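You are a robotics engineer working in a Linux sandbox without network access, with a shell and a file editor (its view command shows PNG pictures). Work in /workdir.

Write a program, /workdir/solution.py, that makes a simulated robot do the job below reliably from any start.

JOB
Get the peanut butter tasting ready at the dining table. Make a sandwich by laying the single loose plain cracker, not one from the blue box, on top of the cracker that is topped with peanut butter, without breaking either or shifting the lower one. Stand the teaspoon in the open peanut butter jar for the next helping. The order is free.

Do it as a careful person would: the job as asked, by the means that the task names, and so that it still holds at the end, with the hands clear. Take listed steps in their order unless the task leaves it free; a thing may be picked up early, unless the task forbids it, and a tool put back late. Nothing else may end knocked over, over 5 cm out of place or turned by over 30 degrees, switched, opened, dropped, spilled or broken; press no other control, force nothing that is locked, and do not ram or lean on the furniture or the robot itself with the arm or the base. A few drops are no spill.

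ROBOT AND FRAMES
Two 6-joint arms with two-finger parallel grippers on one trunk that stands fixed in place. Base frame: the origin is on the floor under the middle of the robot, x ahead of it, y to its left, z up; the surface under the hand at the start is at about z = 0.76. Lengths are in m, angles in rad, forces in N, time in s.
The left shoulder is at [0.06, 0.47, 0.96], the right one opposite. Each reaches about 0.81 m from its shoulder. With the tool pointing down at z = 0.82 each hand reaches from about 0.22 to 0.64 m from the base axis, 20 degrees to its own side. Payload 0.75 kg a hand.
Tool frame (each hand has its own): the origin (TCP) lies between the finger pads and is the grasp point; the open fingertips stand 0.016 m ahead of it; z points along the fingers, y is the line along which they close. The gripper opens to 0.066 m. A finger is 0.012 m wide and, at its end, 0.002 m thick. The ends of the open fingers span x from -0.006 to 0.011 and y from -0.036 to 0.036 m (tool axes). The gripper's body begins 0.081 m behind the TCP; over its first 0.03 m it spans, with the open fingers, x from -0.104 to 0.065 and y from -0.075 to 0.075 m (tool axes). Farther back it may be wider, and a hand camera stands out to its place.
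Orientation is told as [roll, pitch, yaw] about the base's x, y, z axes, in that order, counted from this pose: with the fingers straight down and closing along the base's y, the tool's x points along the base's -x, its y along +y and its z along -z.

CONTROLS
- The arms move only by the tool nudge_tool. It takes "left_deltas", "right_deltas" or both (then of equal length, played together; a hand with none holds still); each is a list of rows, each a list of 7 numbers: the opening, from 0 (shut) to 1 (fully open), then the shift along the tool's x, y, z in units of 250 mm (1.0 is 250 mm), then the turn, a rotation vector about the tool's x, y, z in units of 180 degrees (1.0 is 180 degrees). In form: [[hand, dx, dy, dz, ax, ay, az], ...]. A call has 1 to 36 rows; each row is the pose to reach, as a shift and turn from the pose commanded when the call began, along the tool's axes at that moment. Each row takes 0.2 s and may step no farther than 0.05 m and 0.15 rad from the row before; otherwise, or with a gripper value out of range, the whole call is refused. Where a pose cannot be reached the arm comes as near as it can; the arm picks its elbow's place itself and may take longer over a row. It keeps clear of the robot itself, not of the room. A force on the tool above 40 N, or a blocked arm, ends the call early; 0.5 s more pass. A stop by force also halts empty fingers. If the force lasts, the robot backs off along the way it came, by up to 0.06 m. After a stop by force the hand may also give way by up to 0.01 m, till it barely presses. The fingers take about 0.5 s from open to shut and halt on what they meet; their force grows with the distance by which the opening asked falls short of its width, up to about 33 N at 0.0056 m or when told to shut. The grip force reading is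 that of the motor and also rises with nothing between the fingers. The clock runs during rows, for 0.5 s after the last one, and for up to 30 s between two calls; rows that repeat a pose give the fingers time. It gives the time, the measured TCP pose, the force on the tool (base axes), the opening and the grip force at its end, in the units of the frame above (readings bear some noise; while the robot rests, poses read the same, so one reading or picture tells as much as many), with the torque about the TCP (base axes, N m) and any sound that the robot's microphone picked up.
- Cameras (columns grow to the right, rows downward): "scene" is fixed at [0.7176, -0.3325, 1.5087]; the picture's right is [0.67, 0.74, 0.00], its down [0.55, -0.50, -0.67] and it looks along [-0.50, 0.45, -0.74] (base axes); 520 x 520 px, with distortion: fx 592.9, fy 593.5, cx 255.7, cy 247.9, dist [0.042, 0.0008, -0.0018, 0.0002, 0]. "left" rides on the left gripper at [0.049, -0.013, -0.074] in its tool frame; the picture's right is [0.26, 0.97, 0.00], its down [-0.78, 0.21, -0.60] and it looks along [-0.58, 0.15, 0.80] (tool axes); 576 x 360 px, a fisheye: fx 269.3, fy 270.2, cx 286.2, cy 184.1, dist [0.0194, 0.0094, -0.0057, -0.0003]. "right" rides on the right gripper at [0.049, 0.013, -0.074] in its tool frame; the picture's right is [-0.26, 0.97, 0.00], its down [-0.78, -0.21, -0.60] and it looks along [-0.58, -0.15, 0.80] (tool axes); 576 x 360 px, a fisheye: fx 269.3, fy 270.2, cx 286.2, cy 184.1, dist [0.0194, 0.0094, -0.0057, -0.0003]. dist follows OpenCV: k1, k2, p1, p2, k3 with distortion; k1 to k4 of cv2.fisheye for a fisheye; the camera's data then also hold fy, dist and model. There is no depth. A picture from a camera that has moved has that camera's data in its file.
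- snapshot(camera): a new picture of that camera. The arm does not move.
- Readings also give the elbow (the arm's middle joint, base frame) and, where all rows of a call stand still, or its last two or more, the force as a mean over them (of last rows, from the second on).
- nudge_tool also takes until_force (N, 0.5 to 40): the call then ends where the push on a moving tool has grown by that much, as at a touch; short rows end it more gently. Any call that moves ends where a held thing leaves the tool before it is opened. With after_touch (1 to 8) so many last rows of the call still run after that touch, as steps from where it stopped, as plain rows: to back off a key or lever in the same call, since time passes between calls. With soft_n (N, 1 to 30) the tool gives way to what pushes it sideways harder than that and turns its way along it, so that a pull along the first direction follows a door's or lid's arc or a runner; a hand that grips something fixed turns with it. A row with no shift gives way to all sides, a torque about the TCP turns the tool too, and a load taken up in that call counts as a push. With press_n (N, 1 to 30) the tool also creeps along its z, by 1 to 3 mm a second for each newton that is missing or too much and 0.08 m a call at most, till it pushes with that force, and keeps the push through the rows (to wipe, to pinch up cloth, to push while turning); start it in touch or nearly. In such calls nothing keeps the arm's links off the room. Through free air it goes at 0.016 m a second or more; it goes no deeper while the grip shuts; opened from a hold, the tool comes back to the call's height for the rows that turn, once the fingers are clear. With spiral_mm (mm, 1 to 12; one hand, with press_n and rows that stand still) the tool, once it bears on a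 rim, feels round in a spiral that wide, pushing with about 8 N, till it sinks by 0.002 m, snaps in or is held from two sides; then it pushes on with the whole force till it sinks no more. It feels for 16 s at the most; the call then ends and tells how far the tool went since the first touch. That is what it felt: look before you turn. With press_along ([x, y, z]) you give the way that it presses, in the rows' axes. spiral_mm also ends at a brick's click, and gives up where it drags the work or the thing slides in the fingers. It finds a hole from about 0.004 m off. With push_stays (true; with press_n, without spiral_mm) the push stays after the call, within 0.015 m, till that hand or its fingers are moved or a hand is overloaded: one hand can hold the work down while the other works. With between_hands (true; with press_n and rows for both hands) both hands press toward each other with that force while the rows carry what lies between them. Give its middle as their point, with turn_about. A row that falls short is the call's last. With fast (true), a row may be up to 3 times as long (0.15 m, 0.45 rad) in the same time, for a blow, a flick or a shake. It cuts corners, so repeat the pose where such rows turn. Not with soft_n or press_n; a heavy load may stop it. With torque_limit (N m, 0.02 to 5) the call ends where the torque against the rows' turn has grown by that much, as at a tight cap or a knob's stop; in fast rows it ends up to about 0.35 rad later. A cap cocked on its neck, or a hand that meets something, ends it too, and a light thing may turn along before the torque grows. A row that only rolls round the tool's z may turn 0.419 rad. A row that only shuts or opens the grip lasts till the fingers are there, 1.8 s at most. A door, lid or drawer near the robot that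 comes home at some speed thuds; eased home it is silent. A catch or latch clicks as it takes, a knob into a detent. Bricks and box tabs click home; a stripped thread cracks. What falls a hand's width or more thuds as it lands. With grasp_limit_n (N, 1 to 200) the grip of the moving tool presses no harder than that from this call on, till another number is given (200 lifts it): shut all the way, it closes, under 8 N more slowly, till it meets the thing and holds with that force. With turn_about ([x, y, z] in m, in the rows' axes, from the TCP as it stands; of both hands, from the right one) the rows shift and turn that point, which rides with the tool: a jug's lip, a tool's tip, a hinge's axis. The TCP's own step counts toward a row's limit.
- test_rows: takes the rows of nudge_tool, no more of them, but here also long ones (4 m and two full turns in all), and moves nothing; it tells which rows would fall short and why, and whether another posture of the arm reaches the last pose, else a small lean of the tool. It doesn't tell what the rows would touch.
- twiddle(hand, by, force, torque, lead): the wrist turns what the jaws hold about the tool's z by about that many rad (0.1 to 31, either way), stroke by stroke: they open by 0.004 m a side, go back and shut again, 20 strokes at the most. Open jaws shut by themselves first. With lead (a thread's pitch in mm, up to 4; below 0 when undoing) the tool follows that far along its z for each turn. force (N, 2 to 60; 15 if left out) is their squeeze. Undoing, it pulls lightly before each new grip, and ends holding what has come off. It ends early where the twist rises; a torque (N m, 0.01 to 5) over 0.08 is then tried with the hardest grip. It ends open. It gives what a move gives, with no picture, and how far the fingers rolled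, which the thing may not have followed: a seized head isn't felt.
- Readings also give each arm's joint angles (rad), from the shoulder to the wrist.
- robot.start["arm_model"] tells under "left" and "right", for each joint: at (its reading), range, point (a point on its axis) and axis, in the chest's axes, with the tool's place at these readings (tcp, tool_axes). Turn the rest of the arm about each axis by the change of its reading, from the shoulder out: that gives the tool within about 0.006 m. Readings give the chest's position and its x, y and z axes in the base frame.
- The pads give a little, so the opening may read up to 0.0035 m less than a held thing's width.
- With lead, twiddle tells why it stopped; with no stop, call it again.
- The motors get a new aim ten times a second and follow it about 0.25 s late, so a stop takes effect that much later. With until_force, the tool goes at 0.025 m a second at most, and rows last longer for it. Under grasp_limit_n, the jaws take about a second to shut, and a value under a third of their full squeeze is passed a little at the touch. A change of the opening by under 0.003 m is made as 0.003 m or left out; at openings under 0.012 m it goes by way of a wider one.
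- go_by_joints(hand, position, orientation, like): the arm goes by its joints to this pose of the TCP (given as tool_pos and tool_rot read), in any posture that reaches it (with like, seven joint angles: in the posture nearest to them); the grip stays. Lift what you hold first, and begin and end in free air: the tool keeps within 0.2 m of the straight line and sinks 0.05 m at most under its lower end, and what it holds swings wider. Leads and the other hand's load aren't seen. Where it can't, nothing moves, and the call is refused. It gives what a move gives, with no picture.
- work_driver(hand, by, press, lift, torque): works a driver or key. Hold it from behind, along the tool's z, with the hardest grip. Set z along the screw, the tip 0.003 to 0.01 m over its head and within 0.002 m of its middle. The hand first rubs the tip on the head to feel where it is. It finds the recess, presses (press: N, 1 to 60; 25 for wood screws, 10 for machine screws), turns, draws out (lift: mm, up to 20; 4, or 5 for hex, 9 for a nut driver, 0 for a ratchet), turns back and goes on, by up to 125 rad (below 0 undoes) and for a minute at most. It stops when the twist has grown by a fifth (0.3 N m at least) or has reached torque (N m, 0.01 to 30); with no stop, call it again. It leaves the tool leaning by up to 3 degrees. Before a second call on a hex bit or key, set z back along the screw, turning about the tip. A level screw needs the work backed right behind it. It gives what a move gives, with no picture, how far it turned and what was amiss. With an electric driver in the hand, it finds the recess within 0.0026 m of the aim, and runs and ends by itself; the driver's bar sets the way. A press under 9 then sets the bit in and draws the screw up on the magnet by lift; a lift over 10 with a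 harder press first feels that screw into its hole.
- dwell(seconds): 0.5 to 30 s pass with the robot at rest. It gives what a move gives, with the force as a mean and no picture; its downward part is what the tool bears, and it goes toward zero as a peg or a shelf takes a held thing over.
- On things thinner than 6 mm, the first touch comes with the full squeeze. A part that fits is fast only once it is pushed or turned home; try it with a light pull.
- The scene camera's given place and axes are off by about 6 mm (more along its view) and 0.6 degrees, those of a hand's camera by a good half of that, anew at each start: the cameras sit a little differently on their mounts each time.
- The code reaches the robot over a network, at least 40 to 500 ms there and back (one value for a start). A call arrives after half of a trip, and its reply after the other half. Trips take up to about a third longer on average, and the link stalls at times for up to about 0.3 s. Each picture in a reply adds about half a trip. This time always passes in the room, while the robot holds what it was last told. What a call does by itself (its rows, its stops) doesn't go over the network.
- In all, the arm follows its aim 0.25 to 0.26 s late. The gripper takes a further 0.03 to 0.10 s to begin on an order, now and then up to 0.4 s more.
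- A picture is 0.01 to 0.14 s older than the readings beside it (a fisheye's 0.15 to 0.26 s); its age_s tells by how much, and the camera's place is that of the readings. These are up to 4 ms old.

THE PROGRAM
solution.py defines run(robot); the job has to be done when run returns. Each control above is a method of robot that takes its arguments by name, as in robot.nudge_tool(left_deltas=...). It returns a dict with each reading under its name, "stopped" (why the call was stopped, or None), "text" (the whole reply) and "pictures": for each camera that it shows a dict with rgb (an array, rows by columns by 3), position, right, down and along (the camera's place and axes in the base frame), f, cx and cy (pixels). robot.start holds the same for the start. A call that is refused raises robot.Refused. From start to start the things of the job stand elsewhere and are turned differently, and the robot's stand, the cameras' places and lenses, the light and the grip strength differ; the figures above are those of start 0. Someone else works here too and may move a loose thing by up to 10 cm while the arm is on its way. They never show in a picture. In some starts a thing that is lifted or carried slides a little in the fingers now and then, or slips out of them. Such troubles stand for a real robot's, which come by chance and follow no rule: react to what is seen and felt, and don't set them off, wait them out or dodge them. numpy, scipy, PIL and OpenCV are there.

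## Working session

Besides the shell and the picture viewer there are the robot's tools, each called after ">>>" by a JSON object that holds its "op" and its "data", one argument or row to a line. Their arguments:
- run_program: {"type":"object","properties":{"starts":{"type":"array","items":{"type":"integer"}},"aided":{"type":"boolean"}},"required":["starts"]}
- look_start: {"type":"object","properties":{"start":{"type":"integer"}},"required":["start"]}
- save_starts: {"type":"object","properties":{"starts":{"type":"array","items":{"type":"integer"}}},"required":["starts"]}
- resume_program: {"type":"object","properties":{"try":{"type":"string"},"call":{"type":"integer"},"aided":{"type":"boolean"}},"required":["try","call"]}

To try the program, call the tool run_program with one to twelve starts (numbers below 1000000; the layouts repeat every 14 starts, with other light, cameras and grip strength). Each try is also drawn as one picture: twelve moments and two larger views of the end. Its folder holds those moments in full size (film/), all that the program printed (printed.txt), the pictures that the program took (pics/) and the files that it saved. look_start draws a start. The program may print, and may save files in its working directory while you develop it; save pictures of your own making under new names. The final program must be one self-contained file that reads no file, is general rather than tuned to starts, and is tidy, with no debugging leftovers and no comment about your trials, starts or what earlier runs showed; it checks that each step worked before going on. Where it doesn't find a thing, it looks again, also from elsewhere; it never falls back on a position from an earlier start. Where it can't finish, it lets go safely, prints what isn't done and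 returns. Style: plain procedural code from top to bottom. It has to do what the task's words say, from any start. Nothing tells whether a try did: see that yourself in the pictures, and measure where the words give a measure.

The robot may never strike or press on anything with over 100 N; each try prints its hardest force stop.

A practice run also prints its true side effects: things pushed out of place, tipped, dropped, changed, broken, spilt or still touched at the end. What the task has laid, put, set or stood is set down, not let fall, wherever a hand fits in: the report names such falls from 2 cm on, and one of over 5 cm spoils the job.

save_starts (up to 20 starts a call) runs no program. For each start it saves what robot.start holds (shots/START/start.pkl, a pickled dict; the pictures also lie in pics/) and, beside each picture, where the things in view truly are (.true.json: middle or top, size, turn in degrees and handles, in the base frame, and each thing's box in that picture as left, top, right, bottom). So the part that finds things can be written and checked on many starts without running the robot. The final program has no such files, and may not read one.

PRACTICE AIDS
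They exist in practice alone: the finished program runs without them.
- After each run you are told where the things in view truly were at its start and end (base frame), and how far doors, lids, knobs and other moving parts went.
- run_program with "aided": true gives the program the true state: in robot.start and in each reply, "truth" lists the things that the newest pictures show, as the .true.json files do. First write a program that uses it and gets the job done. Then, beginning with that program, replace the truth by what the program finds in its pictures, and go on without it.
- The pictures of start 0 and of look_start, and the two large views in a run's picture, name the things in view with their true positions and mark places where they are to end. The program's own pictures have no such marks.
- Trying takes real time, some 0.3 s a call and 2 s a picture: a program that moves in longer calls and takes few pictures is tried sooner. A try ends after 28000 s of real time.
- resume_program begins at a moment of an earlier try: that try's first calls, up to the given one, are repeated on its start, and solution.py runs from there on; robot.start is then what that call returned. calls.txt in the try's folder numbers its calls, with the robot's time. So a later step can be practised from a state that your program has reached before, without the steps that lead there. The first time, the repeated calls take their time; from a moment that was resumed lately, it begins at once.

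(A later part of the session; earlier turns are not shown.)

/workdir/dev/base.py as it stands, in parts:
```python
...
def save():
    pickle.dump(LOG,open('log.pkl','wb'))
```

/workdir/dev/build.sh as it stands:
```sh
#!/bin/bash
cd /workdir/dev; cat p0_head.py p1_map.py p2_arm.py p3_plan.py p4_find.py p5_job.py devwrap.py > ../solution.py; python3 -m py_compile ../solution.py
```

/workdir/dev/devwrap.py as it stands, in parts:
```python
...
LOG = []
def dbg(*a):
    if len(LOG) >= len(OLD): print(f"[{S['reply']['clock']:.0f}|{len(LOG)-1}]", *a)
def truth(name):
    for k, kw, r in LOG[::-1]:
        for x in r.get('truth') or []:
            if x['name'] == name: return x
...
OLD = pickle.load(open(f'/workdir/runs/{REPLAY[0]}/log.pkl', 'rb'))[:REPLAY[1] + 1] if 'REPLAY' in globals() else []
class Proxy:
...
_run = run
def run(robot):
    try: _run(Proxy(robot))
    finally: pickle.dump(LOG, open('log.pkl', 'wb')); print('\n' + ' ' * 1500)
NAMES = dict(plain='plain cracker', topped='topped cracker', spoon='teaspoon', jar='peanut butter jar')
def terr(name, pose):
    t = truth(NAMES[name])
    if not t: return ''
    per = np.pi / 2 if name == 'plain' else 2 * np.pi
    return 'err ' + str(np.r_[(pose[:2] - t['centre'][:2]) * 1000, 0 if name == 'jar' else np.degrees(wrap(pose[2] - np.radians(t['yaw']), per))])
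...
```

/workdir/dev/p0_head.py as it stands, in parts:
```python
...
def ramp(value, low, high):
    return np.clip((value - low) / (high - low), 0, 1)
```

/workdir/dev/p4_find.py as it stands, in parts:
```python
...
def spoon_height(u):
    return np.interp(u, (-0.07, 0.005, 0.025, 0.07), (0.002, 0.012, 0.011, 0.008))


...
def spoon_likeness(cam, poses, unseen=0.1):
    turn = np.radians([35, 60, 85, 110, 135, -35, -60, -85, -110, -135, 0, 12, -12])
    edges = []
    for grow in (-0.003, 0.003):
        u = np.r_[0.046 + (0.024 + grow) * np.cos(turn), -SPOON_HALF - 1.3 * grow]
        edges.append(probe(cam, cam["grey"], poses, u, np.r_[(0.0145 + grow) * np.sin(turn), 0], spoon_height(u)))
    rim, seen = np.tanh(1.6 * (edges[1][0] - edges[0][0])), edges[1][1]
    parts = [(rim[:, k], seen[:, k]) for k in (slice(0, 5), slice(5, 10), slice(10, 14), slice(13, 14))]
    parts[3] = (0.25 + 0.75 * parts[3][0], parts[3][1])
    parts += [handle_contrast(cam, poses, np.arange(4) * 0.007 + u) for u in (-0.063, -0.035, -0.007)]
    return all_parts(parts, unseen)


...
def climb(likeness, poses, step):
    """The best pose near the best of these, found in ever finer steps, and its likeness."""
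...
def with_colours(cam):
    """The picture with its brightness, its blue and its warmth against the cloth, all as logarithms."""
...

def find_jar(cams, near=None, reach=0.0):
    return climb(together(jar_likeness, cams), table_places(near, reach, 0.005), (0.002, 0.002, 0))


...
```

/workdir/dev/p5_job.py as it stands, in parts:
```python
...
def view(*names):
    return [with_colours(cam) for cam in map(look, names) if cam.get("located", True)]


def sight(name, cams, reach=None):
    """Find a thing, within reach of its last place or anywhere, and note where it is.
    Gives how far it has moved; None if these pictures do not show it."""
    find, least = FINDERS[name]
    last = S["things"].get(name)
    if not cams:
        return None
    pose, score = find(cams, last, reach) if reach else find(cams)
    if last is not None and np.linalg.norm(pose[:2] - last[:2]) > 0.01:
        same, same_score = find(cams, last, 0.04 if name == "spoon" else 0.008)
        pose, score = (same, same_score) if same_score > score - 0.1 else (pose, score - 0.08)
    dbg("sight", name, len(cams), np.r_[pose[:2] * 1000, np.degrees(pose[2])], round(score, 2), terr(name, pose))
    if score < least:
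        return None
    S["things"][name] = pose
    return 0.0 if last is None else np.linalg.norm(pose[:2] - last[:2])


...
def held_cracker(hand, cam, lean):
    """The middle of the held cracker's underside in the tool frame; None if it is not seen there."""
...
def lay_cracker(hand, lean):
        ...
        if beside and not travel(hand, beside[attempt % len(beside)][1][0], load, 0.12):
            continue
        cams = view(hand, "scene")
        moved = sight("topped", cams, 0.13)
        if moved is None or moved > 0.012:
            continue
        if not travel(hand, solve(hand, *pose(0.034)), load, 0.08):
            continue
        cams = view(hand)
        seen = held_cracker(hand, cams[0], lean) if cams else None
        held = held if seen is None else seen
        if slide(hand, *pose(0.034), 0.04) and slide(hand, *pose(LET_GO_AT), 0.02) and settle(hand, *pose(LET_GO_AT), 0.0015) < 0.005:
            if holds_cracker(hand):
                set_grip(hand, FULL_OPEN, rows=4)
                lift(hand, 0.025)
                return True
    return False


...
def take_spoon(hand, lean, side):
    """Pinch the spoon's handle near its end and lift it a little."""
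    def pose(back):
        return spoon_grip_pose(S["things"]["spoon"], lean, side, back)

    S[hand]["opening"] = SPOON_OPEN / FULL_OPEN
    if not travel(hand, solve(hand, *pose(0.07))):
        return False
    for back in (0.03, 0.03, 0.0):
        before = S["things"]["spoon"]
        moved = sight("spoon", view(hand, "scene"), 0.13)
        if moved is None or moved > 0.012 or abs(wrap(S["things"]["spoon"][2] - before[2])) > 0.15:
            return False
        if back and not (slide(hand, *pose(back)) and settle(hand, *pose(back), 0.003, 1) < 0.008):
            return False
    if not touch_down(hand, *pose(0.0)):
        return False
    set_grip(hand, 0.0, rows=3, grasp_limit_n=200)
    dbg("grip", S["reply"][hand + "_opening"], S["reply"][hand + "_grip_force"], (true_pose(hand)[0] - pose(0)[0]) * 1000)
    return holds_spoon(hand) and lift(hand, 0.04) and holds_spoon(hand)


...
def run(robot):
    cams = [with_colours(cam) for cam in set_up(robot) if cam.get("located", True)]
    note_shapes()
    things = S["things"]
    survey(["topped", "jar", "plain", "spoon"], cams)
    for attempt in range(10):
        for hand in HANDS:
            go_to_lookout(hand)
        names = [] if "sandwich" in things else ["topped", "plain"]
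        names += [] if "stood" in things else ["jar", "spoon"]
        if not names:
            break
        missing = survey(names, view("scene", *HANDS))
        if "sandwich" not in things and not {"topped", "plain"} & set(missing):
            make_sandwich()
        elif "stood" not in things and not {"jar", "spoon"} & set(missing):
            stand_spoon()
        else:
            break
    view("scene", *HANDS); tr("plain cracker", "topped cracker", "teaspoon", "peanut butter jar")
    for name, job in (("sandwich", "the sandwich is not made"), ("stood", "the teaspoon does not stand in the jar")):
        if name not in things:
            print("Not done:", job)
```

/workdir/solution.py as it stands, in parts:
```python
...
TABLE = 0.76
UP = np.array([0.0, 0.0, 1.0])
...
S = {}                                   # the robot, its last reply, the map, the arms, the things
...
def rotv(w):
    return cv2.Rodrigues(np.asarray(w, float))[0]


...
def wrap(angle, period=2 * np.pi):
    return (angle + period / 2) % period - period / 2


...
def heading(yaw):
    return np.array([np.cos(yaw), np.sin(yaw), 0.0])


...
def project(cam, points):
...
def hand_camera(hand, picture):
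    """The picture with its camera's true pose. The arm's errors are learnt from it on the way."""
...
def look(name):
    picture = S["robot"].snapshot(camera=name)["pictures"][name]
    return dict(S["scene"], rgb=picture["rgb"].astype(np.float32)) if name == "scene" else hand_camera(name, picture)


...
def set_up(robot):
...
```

```bash
cd /workdir; cut -c1-200 runs/019_start0/printed.txt | grep -v "^ *$"; echo; cut -c1-200 runs/019_start2/printed.txt | grep -v "^ *$\|seen " | sed -n 30,60p
```

```text
[0|0]    seen left 35 [-2.4  1.6  1.1] [-0.9  2.4 -0.8] err [ -5.2   1.1   2.7  42.6  11.1 -20.4   1.4   1.8   0. ]
[0|0]    seen right 26 [ 0.4  0.5 -6.7] [-2.6 -1.7  1.9] err [ 12.6   9.7   2.9 -49.3  11.4 -23.7  -0.1   2.6   0.2]
[0|0] sight topped 3 [ 466.9 -134.9  168.7] 0.96 err [-4.1  1.1 -0.3]
[0|0] sight jar 3 [442.7 136.8   0. ] 0.91 err [-5.3 -2.2  0. ]
[0|0] sight plain 3 [313.6 -64.8  79. ] 0.87 err [-2.4 -0.8  0. ]
[0|0] sight spoon 3 [278.4 150.4 274.9] 1.02 err [-3.6 -3.6 -0.1]
[24|5]    seen left 63 [-1.8 -2.8 -0.1] [-0.1 -0.6  0.1] err [-12.9  -5.4   5.   43.8   8.3 -29.1  -0.4  -2.5  -0.3]
[24|6]    seen right 69 [-2.2 -0.1 -2.3] [ 0.7 -0.2  0. ] err [ 15.5  -7.5  11.7 -45.4   7.7 -20.8   0.9   4.5  -3.3]
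[24|6] sight topped 3 [ 466.7 -135.4  170. ] 0.94 err [-4.3  0.6  1. ]
[24|6] sight plain 3 [313.2 -65.5  79. ] 0.89 err [-2.8 -1.5  0. ]
[24|6] sight jar 3 [443.2 137.1   0. ] 1.02 err [-4.8 -1.9  0. ]
[24|6] sight spoon 3 [279.2 149.6 274.9] 0.79 err [-2.8 -4.4 -0.1]
[24|6] PLAN cracker ('right', array([349.,   0.]))
[34|8]    seen right 28 [ 1.5 -2.3 -1.1] [-0.7 -0.  -0.2] err [ 14.7  -8.7  18.1 -53.9  12.9 -14.6   2.4   4.7  -2.9]
[34|8] sight plain 1 [313.4 -65.3  79. ] 0.86 err [-2.6 -1.3  0. ]
[36|9]    settle [-3.   0.8 -1.5] [-0.4  0.2  0.3] [0.2, 0.4, 5.0]
[38|10]    settle [ 0.8 -1.2 -0.6] [-0.1  0.   0. ] [6.1, 10.9, -6.9]
[38|11]    seen right 17 [-0.8  1.5 -0.4] [-0.1  0.  -0. ] err [ 18.4  -9.4  14.3 -55.2  19.4  -9.6   2.8   5.1  -4.5]
[38|11] sight plain 1 [313.2 -64.1  79. ] 0.87 err [-2.8 -0.1  0. ]
[39|12]    settle [ 0.9 -0.  -0.4] [ 0.  -0.1  0. ] [9.9, 16.1, -5.3]
[39|13]    seen right 16 [ 0.3 -0.2 -0.1] [-0.1  0.  -0.1] err [ 17.8  -9.6  14.2 -55.5  21.   -7.9   2.9   5.1  -4.7]
[39|13] sight plain 1 [313.  -63.9  79. ] 0.87 err [-3.   0.1  0. ]
[41|14]    settle [ 0.5 -0.7  1. ] [ 0.1  0.  -0.1] [2.8, 2.2, 5.8]
[43|15]    down 0.002 [-0.9 -1.1 -0.3] [1.0, 2.3, 10.8]
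[44|16]    down 0.0045 [-0.  -1.2 -0.1] [-11.3, -19.2, 13.6]
[45|18]    seen right 12 [0.5 0.2 0.1] [ 0.1 -0.  -0.1] err [ 17.   -9.7  13.2 -55.3  21.   -6.5   2.9   5.2  -4.9]
[45|18] sight plain 1 [313.2 -63.7  79. ] 0.85 err [-2.8  0.3  0. ]
[48|19] grip 0.053 3.6 [ 1.3 -1.7  1. ]
[53|22]    seen right 10 [0.4 0.1 0.9] [ 0.2 -0.3  0.1] err [ 16.4 -10.6  10.7 -55.6  19.1  -9.1   2.4   5.   -4.9]
[53|23] sight topped 2 [ 465.3 -135.7  169.6] 0.72 err [-5.7  0.3  0.6]
[58|25]    seen right 10 [-1.1 -0.3 -1.5] [-0.   0.2 -0. ] err [ 16.4  -7.4  10.3 -54.1  19.2  -9.7   1.5   4.7  -5. ]
[58|25] held [0.8 0.1 0. ] 0.81 true in tool [ 1.  -0.1 13.7] yaw -10.0 tilt 0 open 0.053
[61|27]    settle [-0.7  0.3 -0.8] [-0.  -0.2  0.1] [2.7, 1.8, 5.2]
[64|30]    seen right 15 [ 0.1 -0.3  0.3] [0. 0. 0.] err [ 15.7  -7.5   9.6 -52.9  20.2 -11.    1.4   4.5  -5. ]
[64|30] sandwich [-2.6 -1.6] 0.79 0.34
[64|30] TRUTH plain cracker centre=[0.467, -0.138, 0.778] yaw=-10.0 tilt=10 foot_top_z=[0.77, 0.785]
[64|30] TRUTH topped cracker centre=[0.471, -0.136, 0.762] yaw=169.0 tilt=0 foot_top_z=[0.76, 0.764]
[72|33]    seen left 62 [-0.1 -0.3  0.5] [-0.1 -0.   0. ] err [-12.7  -5.4   4.2  44.9   7.8 -28.6  -0.6  -2.5  -0.1]
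[72|34]    seen right 65 [0.1 1.9 0.8] [ 0.6 -0.3  0.4] err [ 19.9  -9.8   9.6 -49.1  11.9 -14.1   2.1   5.1  -4.8]
[72|34] sight jar 3 [443.7 136.4   0. ] 0.98 err [-4.3 -2.6  0. ]
[72|34] sight spoon 3 [279.7 147.8 274.9] 0.79 err [-2.3 -6.2 -0.1]
[72|34] PLAN spoon ('left', np.float64(0.0), -1)
[88|38]    seen left 7 [-0.1  2.  -0.9] [0.2 0.2 0.2] err [-16.   -4.4   8.5  46.2   8.  -29.1  -0.7  -2.4   0.5]
[88|39] sight spoon 2 [279.8 147.8 274.9] 0.79 err [-2.2 -6.2 -0.1]
[90|40]    settle [ 0.1 -2.6 -1.1] [-0.3 -0.1 -0.2] [1.5, -3.1, 6.6]
[90|41]    seen left 6 [ 0.1 -0.1 -0.3] [ 0.  0. -0.] err [-16.3  -3.9   7.7  46.3   9.3 -29.9  -0.7  -2.4   0.3]
[90|42] sight spoon 2 [279.5 141.  277.7] 0.59 err [ -2.5 -13.    2.7]
[92|43]    settle [ 0.1  0.5 -1.4] [ 0.1  0.2 -0.2] [-7.0, 12.3, 1.1]
[92|44]    seen left 5 [-0.  -0.3 -0. ] [-0.  0. -0.] err [-16.   -3.7   7.2  46.7   9.4 -30.4  -0.7  -2.5   0.3]
[92|45] sight spoon 2 [279.6 150.4 273.7] 0.7 err [-2.4 -3.6 -1.3]
[95|46]    settle [-0.3 -2.2  0.9] [-0.2 -0.2  0.3] [1.3, -3.6, 6.2]
[96|47]    down 0.002 [ 0.4 -1.9  0.3] [1.1, -2.4, 17.8]
[99|49] grip 0.0074 33.0 [-1.3 -1.6  0.3]
[101|51]    NOT located left
[101|51] inhand true in tool [43.2 -5.   8.7] yaw -86.0 tilt 7 open 0.0074
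[101|51] DIP [40. 10.]
[116|54]    NOT located left
[116|56]    seen right 62 [0.6 0.1 0.7] [0.3 0.1 0.1] err [ 22.6  -9.6   6.8 -46.1  11.8 -11.9   3.3   4.3  -5.1]
[116|56] sight jar 2 [442.  136.4   0. ] 0.86 err [-6.  -2.6  0. ]
[116|56] inhand true in tool [45.2  1.7 13.4] yaw -138.0 tilt 80 open 0.0074
[118|57]    settle [ 0.1 -0.  -0.8] [0.2 0.4 0.1] [1.7, -3.9, 4.2]
[123|60]    seen left 5 [-0.3  1.4  0.6] [0.  0.  0.6] err [-18.9  -4.8   4.2  51.4  16.8 -33.   -1.9  -2.4  -0.4]
[123|61] inhand true in tool [43.8 -1.5 13.9] yaw -134.0 tilt 80 open 0.0074
[123|61] TRUTH teaspoon centre=[0.449, 0.142, 0.839] yaw=-134.0 tilt=80 foot_top_z=[0.769, 0.91] handles=[[0.452, 0.144, 0.858]]
[123|61] TRUTH peanut butter jar centre=[0.448, 0.139, 0.808] yaw=26.0 tilt=0 foot_top_z=[0.76, 0.856]
[151|70]    seen left 55 [ 1.7 -0.2 -0.3] [ 0.1 -0.5  0.2] err [-23.8  -4.6   2.8  48.8  11.1 -37.   -1.7  -3.4  -1. ]
[151|71]    seen right 65 [-0.   0.1 -0.1] [-0.2 -0.1  0. ] err [ 23.7  -9.    6.9 -49.3  12.3 -11.5   3.1   4.5  -4.9]
[151|71] TRUTH plain cracker centre=[0.467, -0.138, 0.778] yaw=-10.0 tilt=10 foot_top_z=[0.77, 0.785]
[151|71] TRUTH topped cracker centre=[0.471, -0.136, 0.762] yaw=169.0 tilt=0 foot_top_z=[0.76, 0.764]
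[151|71] TRUTH teaspoon centre=[0.456, 0.147, 0.827] yaw=-138.0 tilt=66 foot_top_z=[0.76, 0.894] handles=[[0.462, 0.153, 0.845]]
[151|71] TRUTH peanut butter jar centre=[0.448, 0.139, 0.808] yaw=26.0 tilt=0 foot_top_z=[0.76, 0.856]

[113|44] sight topped 2 [ 471.9 -239.1  343. ] 0.94 err [-4.1 -3.1  2. ]
[118|46] held [1.3 0.  0. ] 0.78 true in tool [ 1.6  4.3 15.1] yaw 162.0 tilt 0 open 0.0529
[121|48]    settle [-0.   2.3 -0.6] [ 0.3 -0.1  0. ] [0.5, 0.1, 5.2]
[122|49]    settle [ 0.  -1.3 -1.2] [-0.2  0.1 -0. ] [10.1, 6.5, -6.8]
[124|50]    settle [-1.1 -0.9 -1.1] [-0.1  0.4  0.1] [5.5, 3.2, -7.0]
[125|51]    settle [ 0.4 -0.5 -0.2] [ 0.1 -0.1 -0.2] [10.5, 4.7, -6.3]
[128|54] sandwich [3.2 0.8] 0.75 0.52
[128|54] TRUTH plain cracker centre=[0.479, -0.235, 0.778] yaw=162.0 tilt=9 foot_top_z=[0.771, 0.785]
[128|54] TRUTH topped cracker centre=[0.476, -0.236, 0.762] yaw=-19.0 tilt=0 foot_top_z=[0.76, 0.764]
[136|58] sight jar 3 [424.7 114.9   0. ] 0.94 err [-5.3 -4.1  0. ]
[136|58] sight spoon 3 [316.5 -13.1 196.3] 1.02 err [-5.5 -5.1 -0.7]
[136|58] PLAN spoon ('left', np.float64(12.000000000000002), -1)
[158|64] sight spoon 2 [319.7 -12.5 197.4] 0.79 err [-2.3 -4.5  0.4]
[162|65]    settle [-3.1 -1.4 -1.5] [ 0.5 -0.4 -0.3] [-6.5, 10.6, 4.0]
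[163|66]    settle [-1.7 -1.9 -1.8] [-0.1 -0.1 -0.1] [7.2, -15.2, -6.0]
[163|68] sight spoon 2 [319.2 -12.3 200.3] 0.48 err [-2.8 -4.3  3.3]
[188|77] sight jar 3 [423.3 115.2   0. ] 0.97 err [-6.7 -3.8  0. ]
[188|77] sight spoon 3 [316.5 -12.9 196.3] 0.96 err [-5.5 -4.9 -0.7]
[188|77] PLAN spoon ('left', np.float64(12.000000000000002), -1)
[211|83] sight spoon 2 [320.  -12.2 198.6] 0.79 err [-2.  -4.2  1.6]
[215|84]    settle [-0.7 -1.7 -0.6] [ 0.1 -0.4 -0.2] [-10.4, 15.7, 3.1]
[215|86] sight spoon 2 [319.2 -13.2 201.1] 0.46 err [-2.8 -5.2  4.1]
[240|95] sight jar 3 [423.5 115.2   0. ] 0.98 err [-6.5 -3.8  0. ]
[240|95] sight spoon 3 [316.  -13.2 196. ] 0.95 err [-6.  -5.2 -1. ]
[240|95] PLAN spoon ('left', np.float64(12.000000000000002), -1)
[263|101] sight spoon 2 [319.9 -12.5 197.7] 0.77 err [-2.1 -4.5  0.7]
[267|102]    settle [-2.7  0.6 -4.5] [ 0.7  0.  -0.2] [-7.6, 12.8, 3.6]
[268|103]    settle [-1.6 -1.2 -2.6] [-0.1  0.1 -0.1] [9.4, -18.8, -4.8]
[268|105] sight spoon 2 [319.7 -13.2 201.1] 0.46 err [-2.3 -5.2  4.1]
[293|114] sight jar 3 [423.3 115.7   0. ] 0.98 err [-6.7 -3.3  0. ]
[293|114] sight spoon 3 [316.2 -13.2 196.3] 0.95 err [-5.8 -5.2 -0.7]
```

View /workdir/runs/019_start0/film.png

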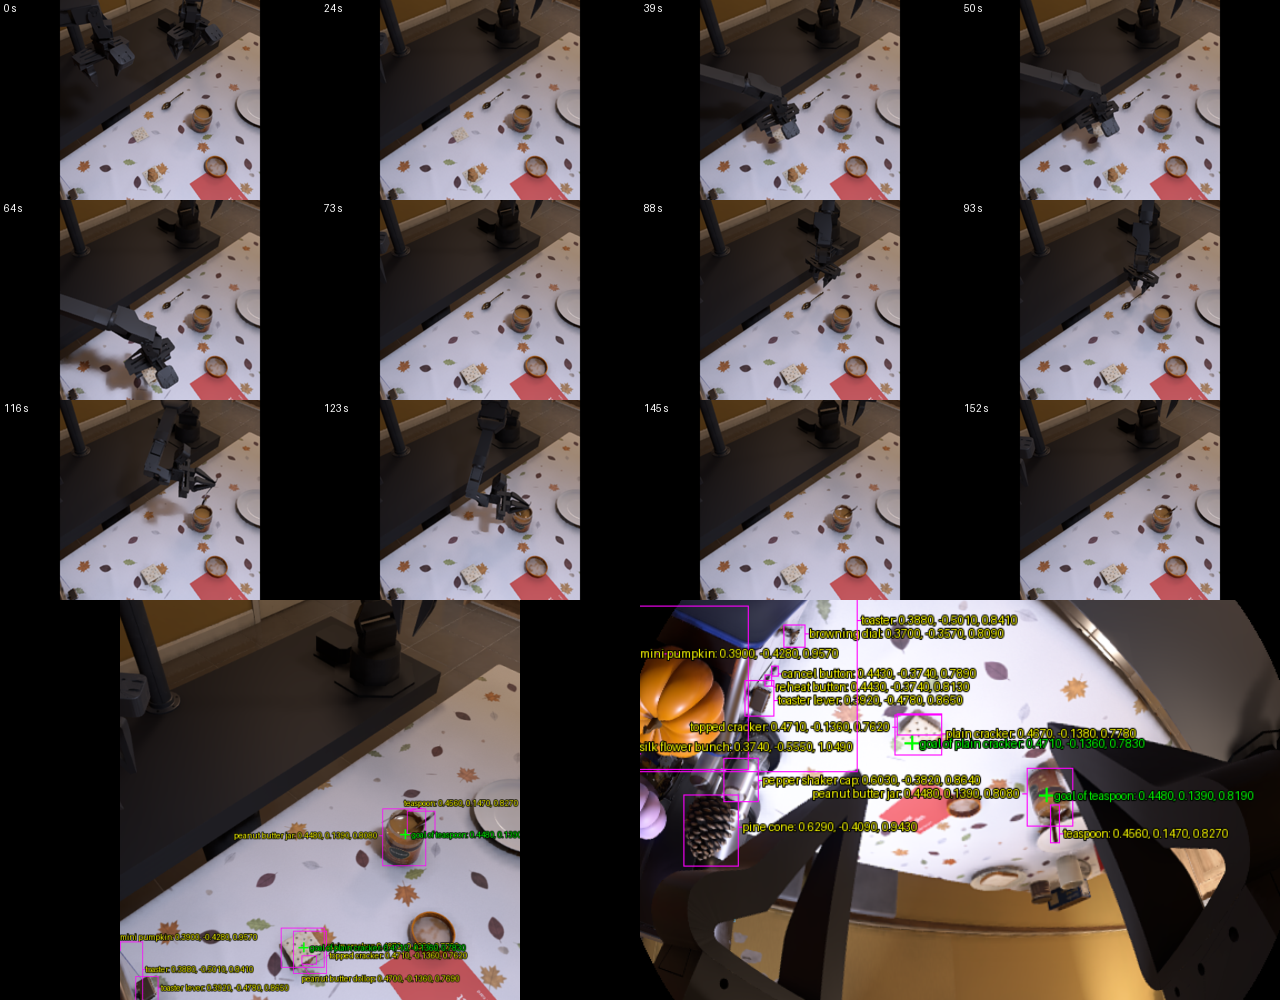

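```bash
cd /workdir/dev && python3 - <<'E'
s=open('p4_find.py').read()
s=s.replace('''def find_jar(''','''def fit_handle(cam, spoon):
    """The spoon's pose near this one in a close-up, which may show no more than the handle."""
    slides = [(u, v, turn) for u in np.arange(-0.03, 0.031, 0.002) for v in np.arange(-0.008, 0.0081, 0.002) for turn in (-0.05, 0, 0.05)]
    seeds = spoon + np.array(slides) @ rotv(spoon[2] * UP).T
    return climb(lambda poses: spoon_likeness(cam, poses, 0.6), seeds, (0.001, 0.001, 0.02))


def find_jar(''')
s=s.replace('''    parts[3] = (0.25 + 0.75 * parts[3][0], parts[3][1])
''','''    parts[3] = (0.15 + 0.85 * parts[3][0], parts[3][1])
''')
open('p4_find.py','w').write(s)
s=open('p5_job.py').read()
s=s.replace('''    return [with_colours(cam) for cam in map(look, names) if cam.get("located", True)]''','''    return [with_colours(look(name)) for name in names]''')
s=s.replace('''    if not cams:
        return None
    pose, score = find(cams, last, reach)''','''    pose, score = find(cams, last, reach)''')
s=s.replace('''        cams = view(hand)
        seen = held_cracker(hand, cams[0], lean) if cams else None
''','''        seen = held_cracker(hand, view(hand)[0], lean)
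''')
s=s.replace('''    if not cams:
        return False
''','')
s=s.replace('''        before = S["things"]["spoon"]
        moved = sight("spoon", view(hand, "scene"), 0.13)
        if moved is None or moved > 0.012 or abs(wrap(S["things"]["spoon"][2] - before[2])) > 0.15:
            return False
''','''        seen, score = fit_handle(view(hand)[0], S["things"]["spoon"])
        dbg("handle", np.r_[(seen - S["things"]["spoon"])[:2] * 1000, np.degrees(seen[2] - S["things"]["spoon"][2])], round(score, 2), terr("spoon", seen))
        if score < 0.5 or np.linalg.norm(seen[:2] - S["things"]["spoon"][:2]) > 0.015:
            return False
        S["things"]["spoon"] = seen
''')
s=s.replace('''[with_colours(cam) for cam in set_up(robot) if cam.get("located", True)]''','''[with_colours(cam) for cam in set_up(robot)]''')
open('p5_job.py','w').write(s)
s=open('devwrap.py').read()
s=s.replace('''    if len(LOG) >= len(OLD): print(f"[{S['reply']['clock']:.0f}|{len(LOG)-1}]", *a)''','''    if len(LOG) >= len(OLD): print(f"[{S['reply']['clock']:.0f}|{len(LOG)-1}]", *a, file=open('dbg.txt', 'a'))''')
s=s.replace("; print('\\n' + ' ' * 1500)","")
open('devwrap.py','w').write(s)
E
./build.sh; cat > c2.py <<'E'
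exec(open('/workdir/solution.py').read())
import sys,os
os.chdir('/tmp')
# replay the calls of a run offline as far as they agree
L=pickle.load(open(f'/workdir/runs/{sys.argv[1]}/log.pkl','rb'))
class Rb:
    start=L[0][2]; Refused=Exception
    def __getattr__(s,n):
        def g(**kw):
            i=len(LOG)
            if i>=len(L) or L[i][0]!=n: print('diverged',i); sys.exit()
            return L[i][2]
        return g
def dbg(*a): print(f"[{S['reply']['clock']:.0f}|{len(LOG)-1}]", *a)
_run(Proxy(Rb()))
E
cat > c3.py <<'E'
# handle fit on logged hand pictures
exec(open('/workdir/solution.py').read())
import sys
from PIL import Image, ImageDraw
def dbg(*a): pass
L=pickle.load(open(f'/workdir/runs/{sys.argv[1]}/log.pkl','rb')); want=eval(sys.argv[2]); ims=[]
class Rb: start=L[0][2]
set_up(Rb()); LOG.append(L[0])
for i,(n,kw,r) in enumerate(L[1:max(want)+1],1):
    LOG.append(L[i])
    if n=='nudge_tool': S['reply']=r
    elif kw['camera']!='scene':
        cam=with_colours(hand_camera(kw['camera'],r['pictures'][kw['camera']]))
        if i in want:
            t=truth('teaspoon'); t=np.array([t['centre'][0]-0.004,t['centre'][1]-0.004,np.radians(t['yaw'])]); p,sc=fit_handle(cam,t); print(i,sc,terr('spoon',p))
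            im=Image.fromarray(cam['rgb'].astype(np.uint8)); D=ImageDraw.Draw(im)
            for u in np.linspace(-0.07,0.07,15): x,y=project(cam,[*(p[:2]+u*heading(p[2])[:2]),TABLE+spoon_height(u)]); D.ellipse((x-1,y-1,x+1,y+1),fill=(255,0,0))
            ims.append(im)
W=Image.new('RGB',(576*3,360*((len(ims)+2)//3)))
for k,im in enumerate(ims): W.paste(im,(k%3*576,k//3*360))
W.save('/workdir/pics/a.png')
E
python3 c3.py 019_start2 "[63,67,85]"; cp ../pics/a.png /tmp/a1.png; python3 c3.py 019_start0 "[38,41,44]"; python3 -c "
from PIL import Image
a,b=Image.open('/tmp/a1.png'),Image.open('/workdir/pics/a.png'); W=Image.new('RGB',(1728,720)); W.paste(a,(0,0)); W.paste(b,(0,360)); W.resize((1296,540)).save('/workdir/pics/a.png')"
```

```text
63 0.7798712 err [-15.7  -6.6   0.3]
67 0.7530261 err [ 0.1 -2.9  1.6]
85 0.7364468 err [-0.7 -2.7  1.7]
38 0.80445373 err [-5.6 -0.5 -0.6]
41 0.7943028 err [-4.7 -2.4 -0.1]
44 0.79353094 err [-3.9 -3.1  1.3]
```

View /workdir/pics/a.png

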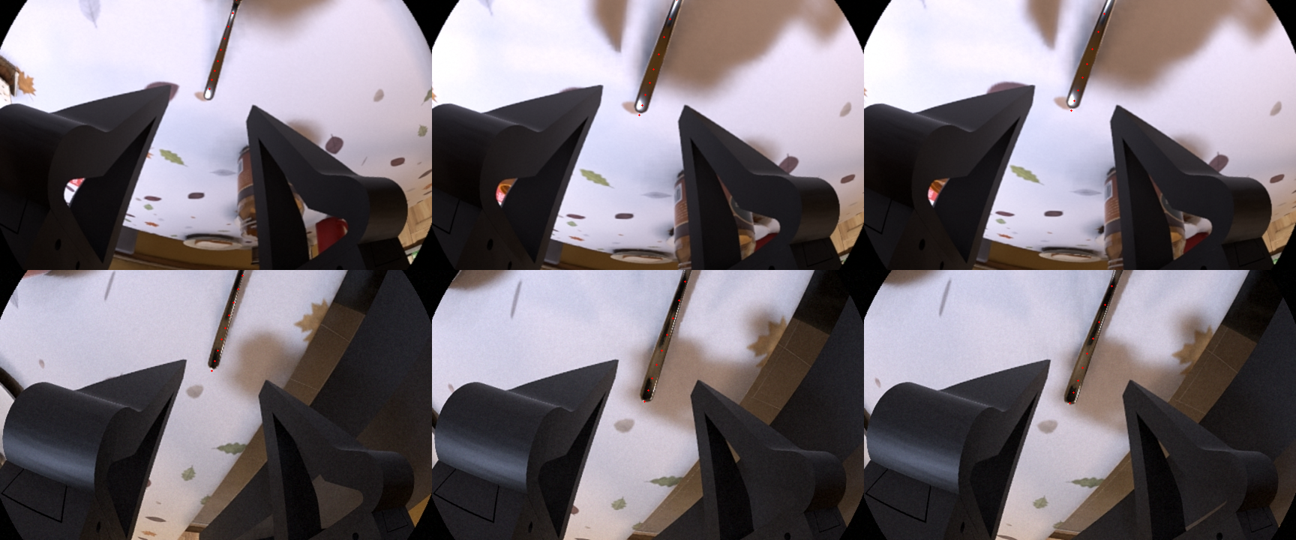

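```bash
cd /workdir/dev && python3 - <<'E'
s=open('p4_find.py').read()
s=s.replace('''    return climb(lambda poses: spoon_likeness(cam, poses, 0.6), seeds, (0.001, 0.001, 0.02))''','''
    def likeness(poses):
        return spoon_likeness(cam, poses, 0.6) - 0.06 * ramp(np.linalg.norm(poses[:, :2] - spoon[:2], axis=1), 0.002, 0.008)

    return climb(likeness, seeds, (0.001, 0.001, 0.02))''')
open('p4_find.py','w').write(s)
E
./build.sh; python3 c3.py 019_start2 "[63,67,85]"
cat > ../sum.py <<'E'
import sys,glob,re,pickle,os
import numpy as np
np.set_printoptions(precision=1,suppress=True)
for d in sorted(sum([glob.glob(f'/workdir/runs/{a}_*') for a in sys.argv[1:]],[]),key=lambda d:(d.split('/')[-1][:3],int(d.split('start')[-1]))):
    t=open(d+'/dbg.txt').read() if os.path.exists(d+'/dbg.txt') else ''
    print('==',d.split('/')[-1],open(d+'/printed.txt').read().strip()[-300:])
    for l in t.split('\n'):
        if re.search(r'PLAN|STOPPED|NO |grip|held|inhand|sandwich|DIP|SOUND|NOTE',l): print('  ',l.replace('np.float64','').replace('true in tool','')[:150])
    fin=[l for l in t.split('\n') if 'TRUTH' in l][-4:]
    try:
        c=[np.array(eval(re.search(r'centre=(\[.*?\])',l).group(1))) for l in fin]; ti=[re.search(r'tilt=(\d+)',l).group(1) for l in fin]
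        print('   END cracker',(c[0]-c[1])*1000,ti[0],'spoon',(c[2]-c[3])*1000,ti[2],ti[3],fin[-1].split()[0])
    except Exception as e: print('   END ?')
E
```

```text
63 0.7580099105834961 err [-5.4 -3.3  3.2]
67 0.7328186213318695 err [-0.5 -3.1  1.6]
85 0.7277842095123578 err [-1.5 -2.9  1.9]
```

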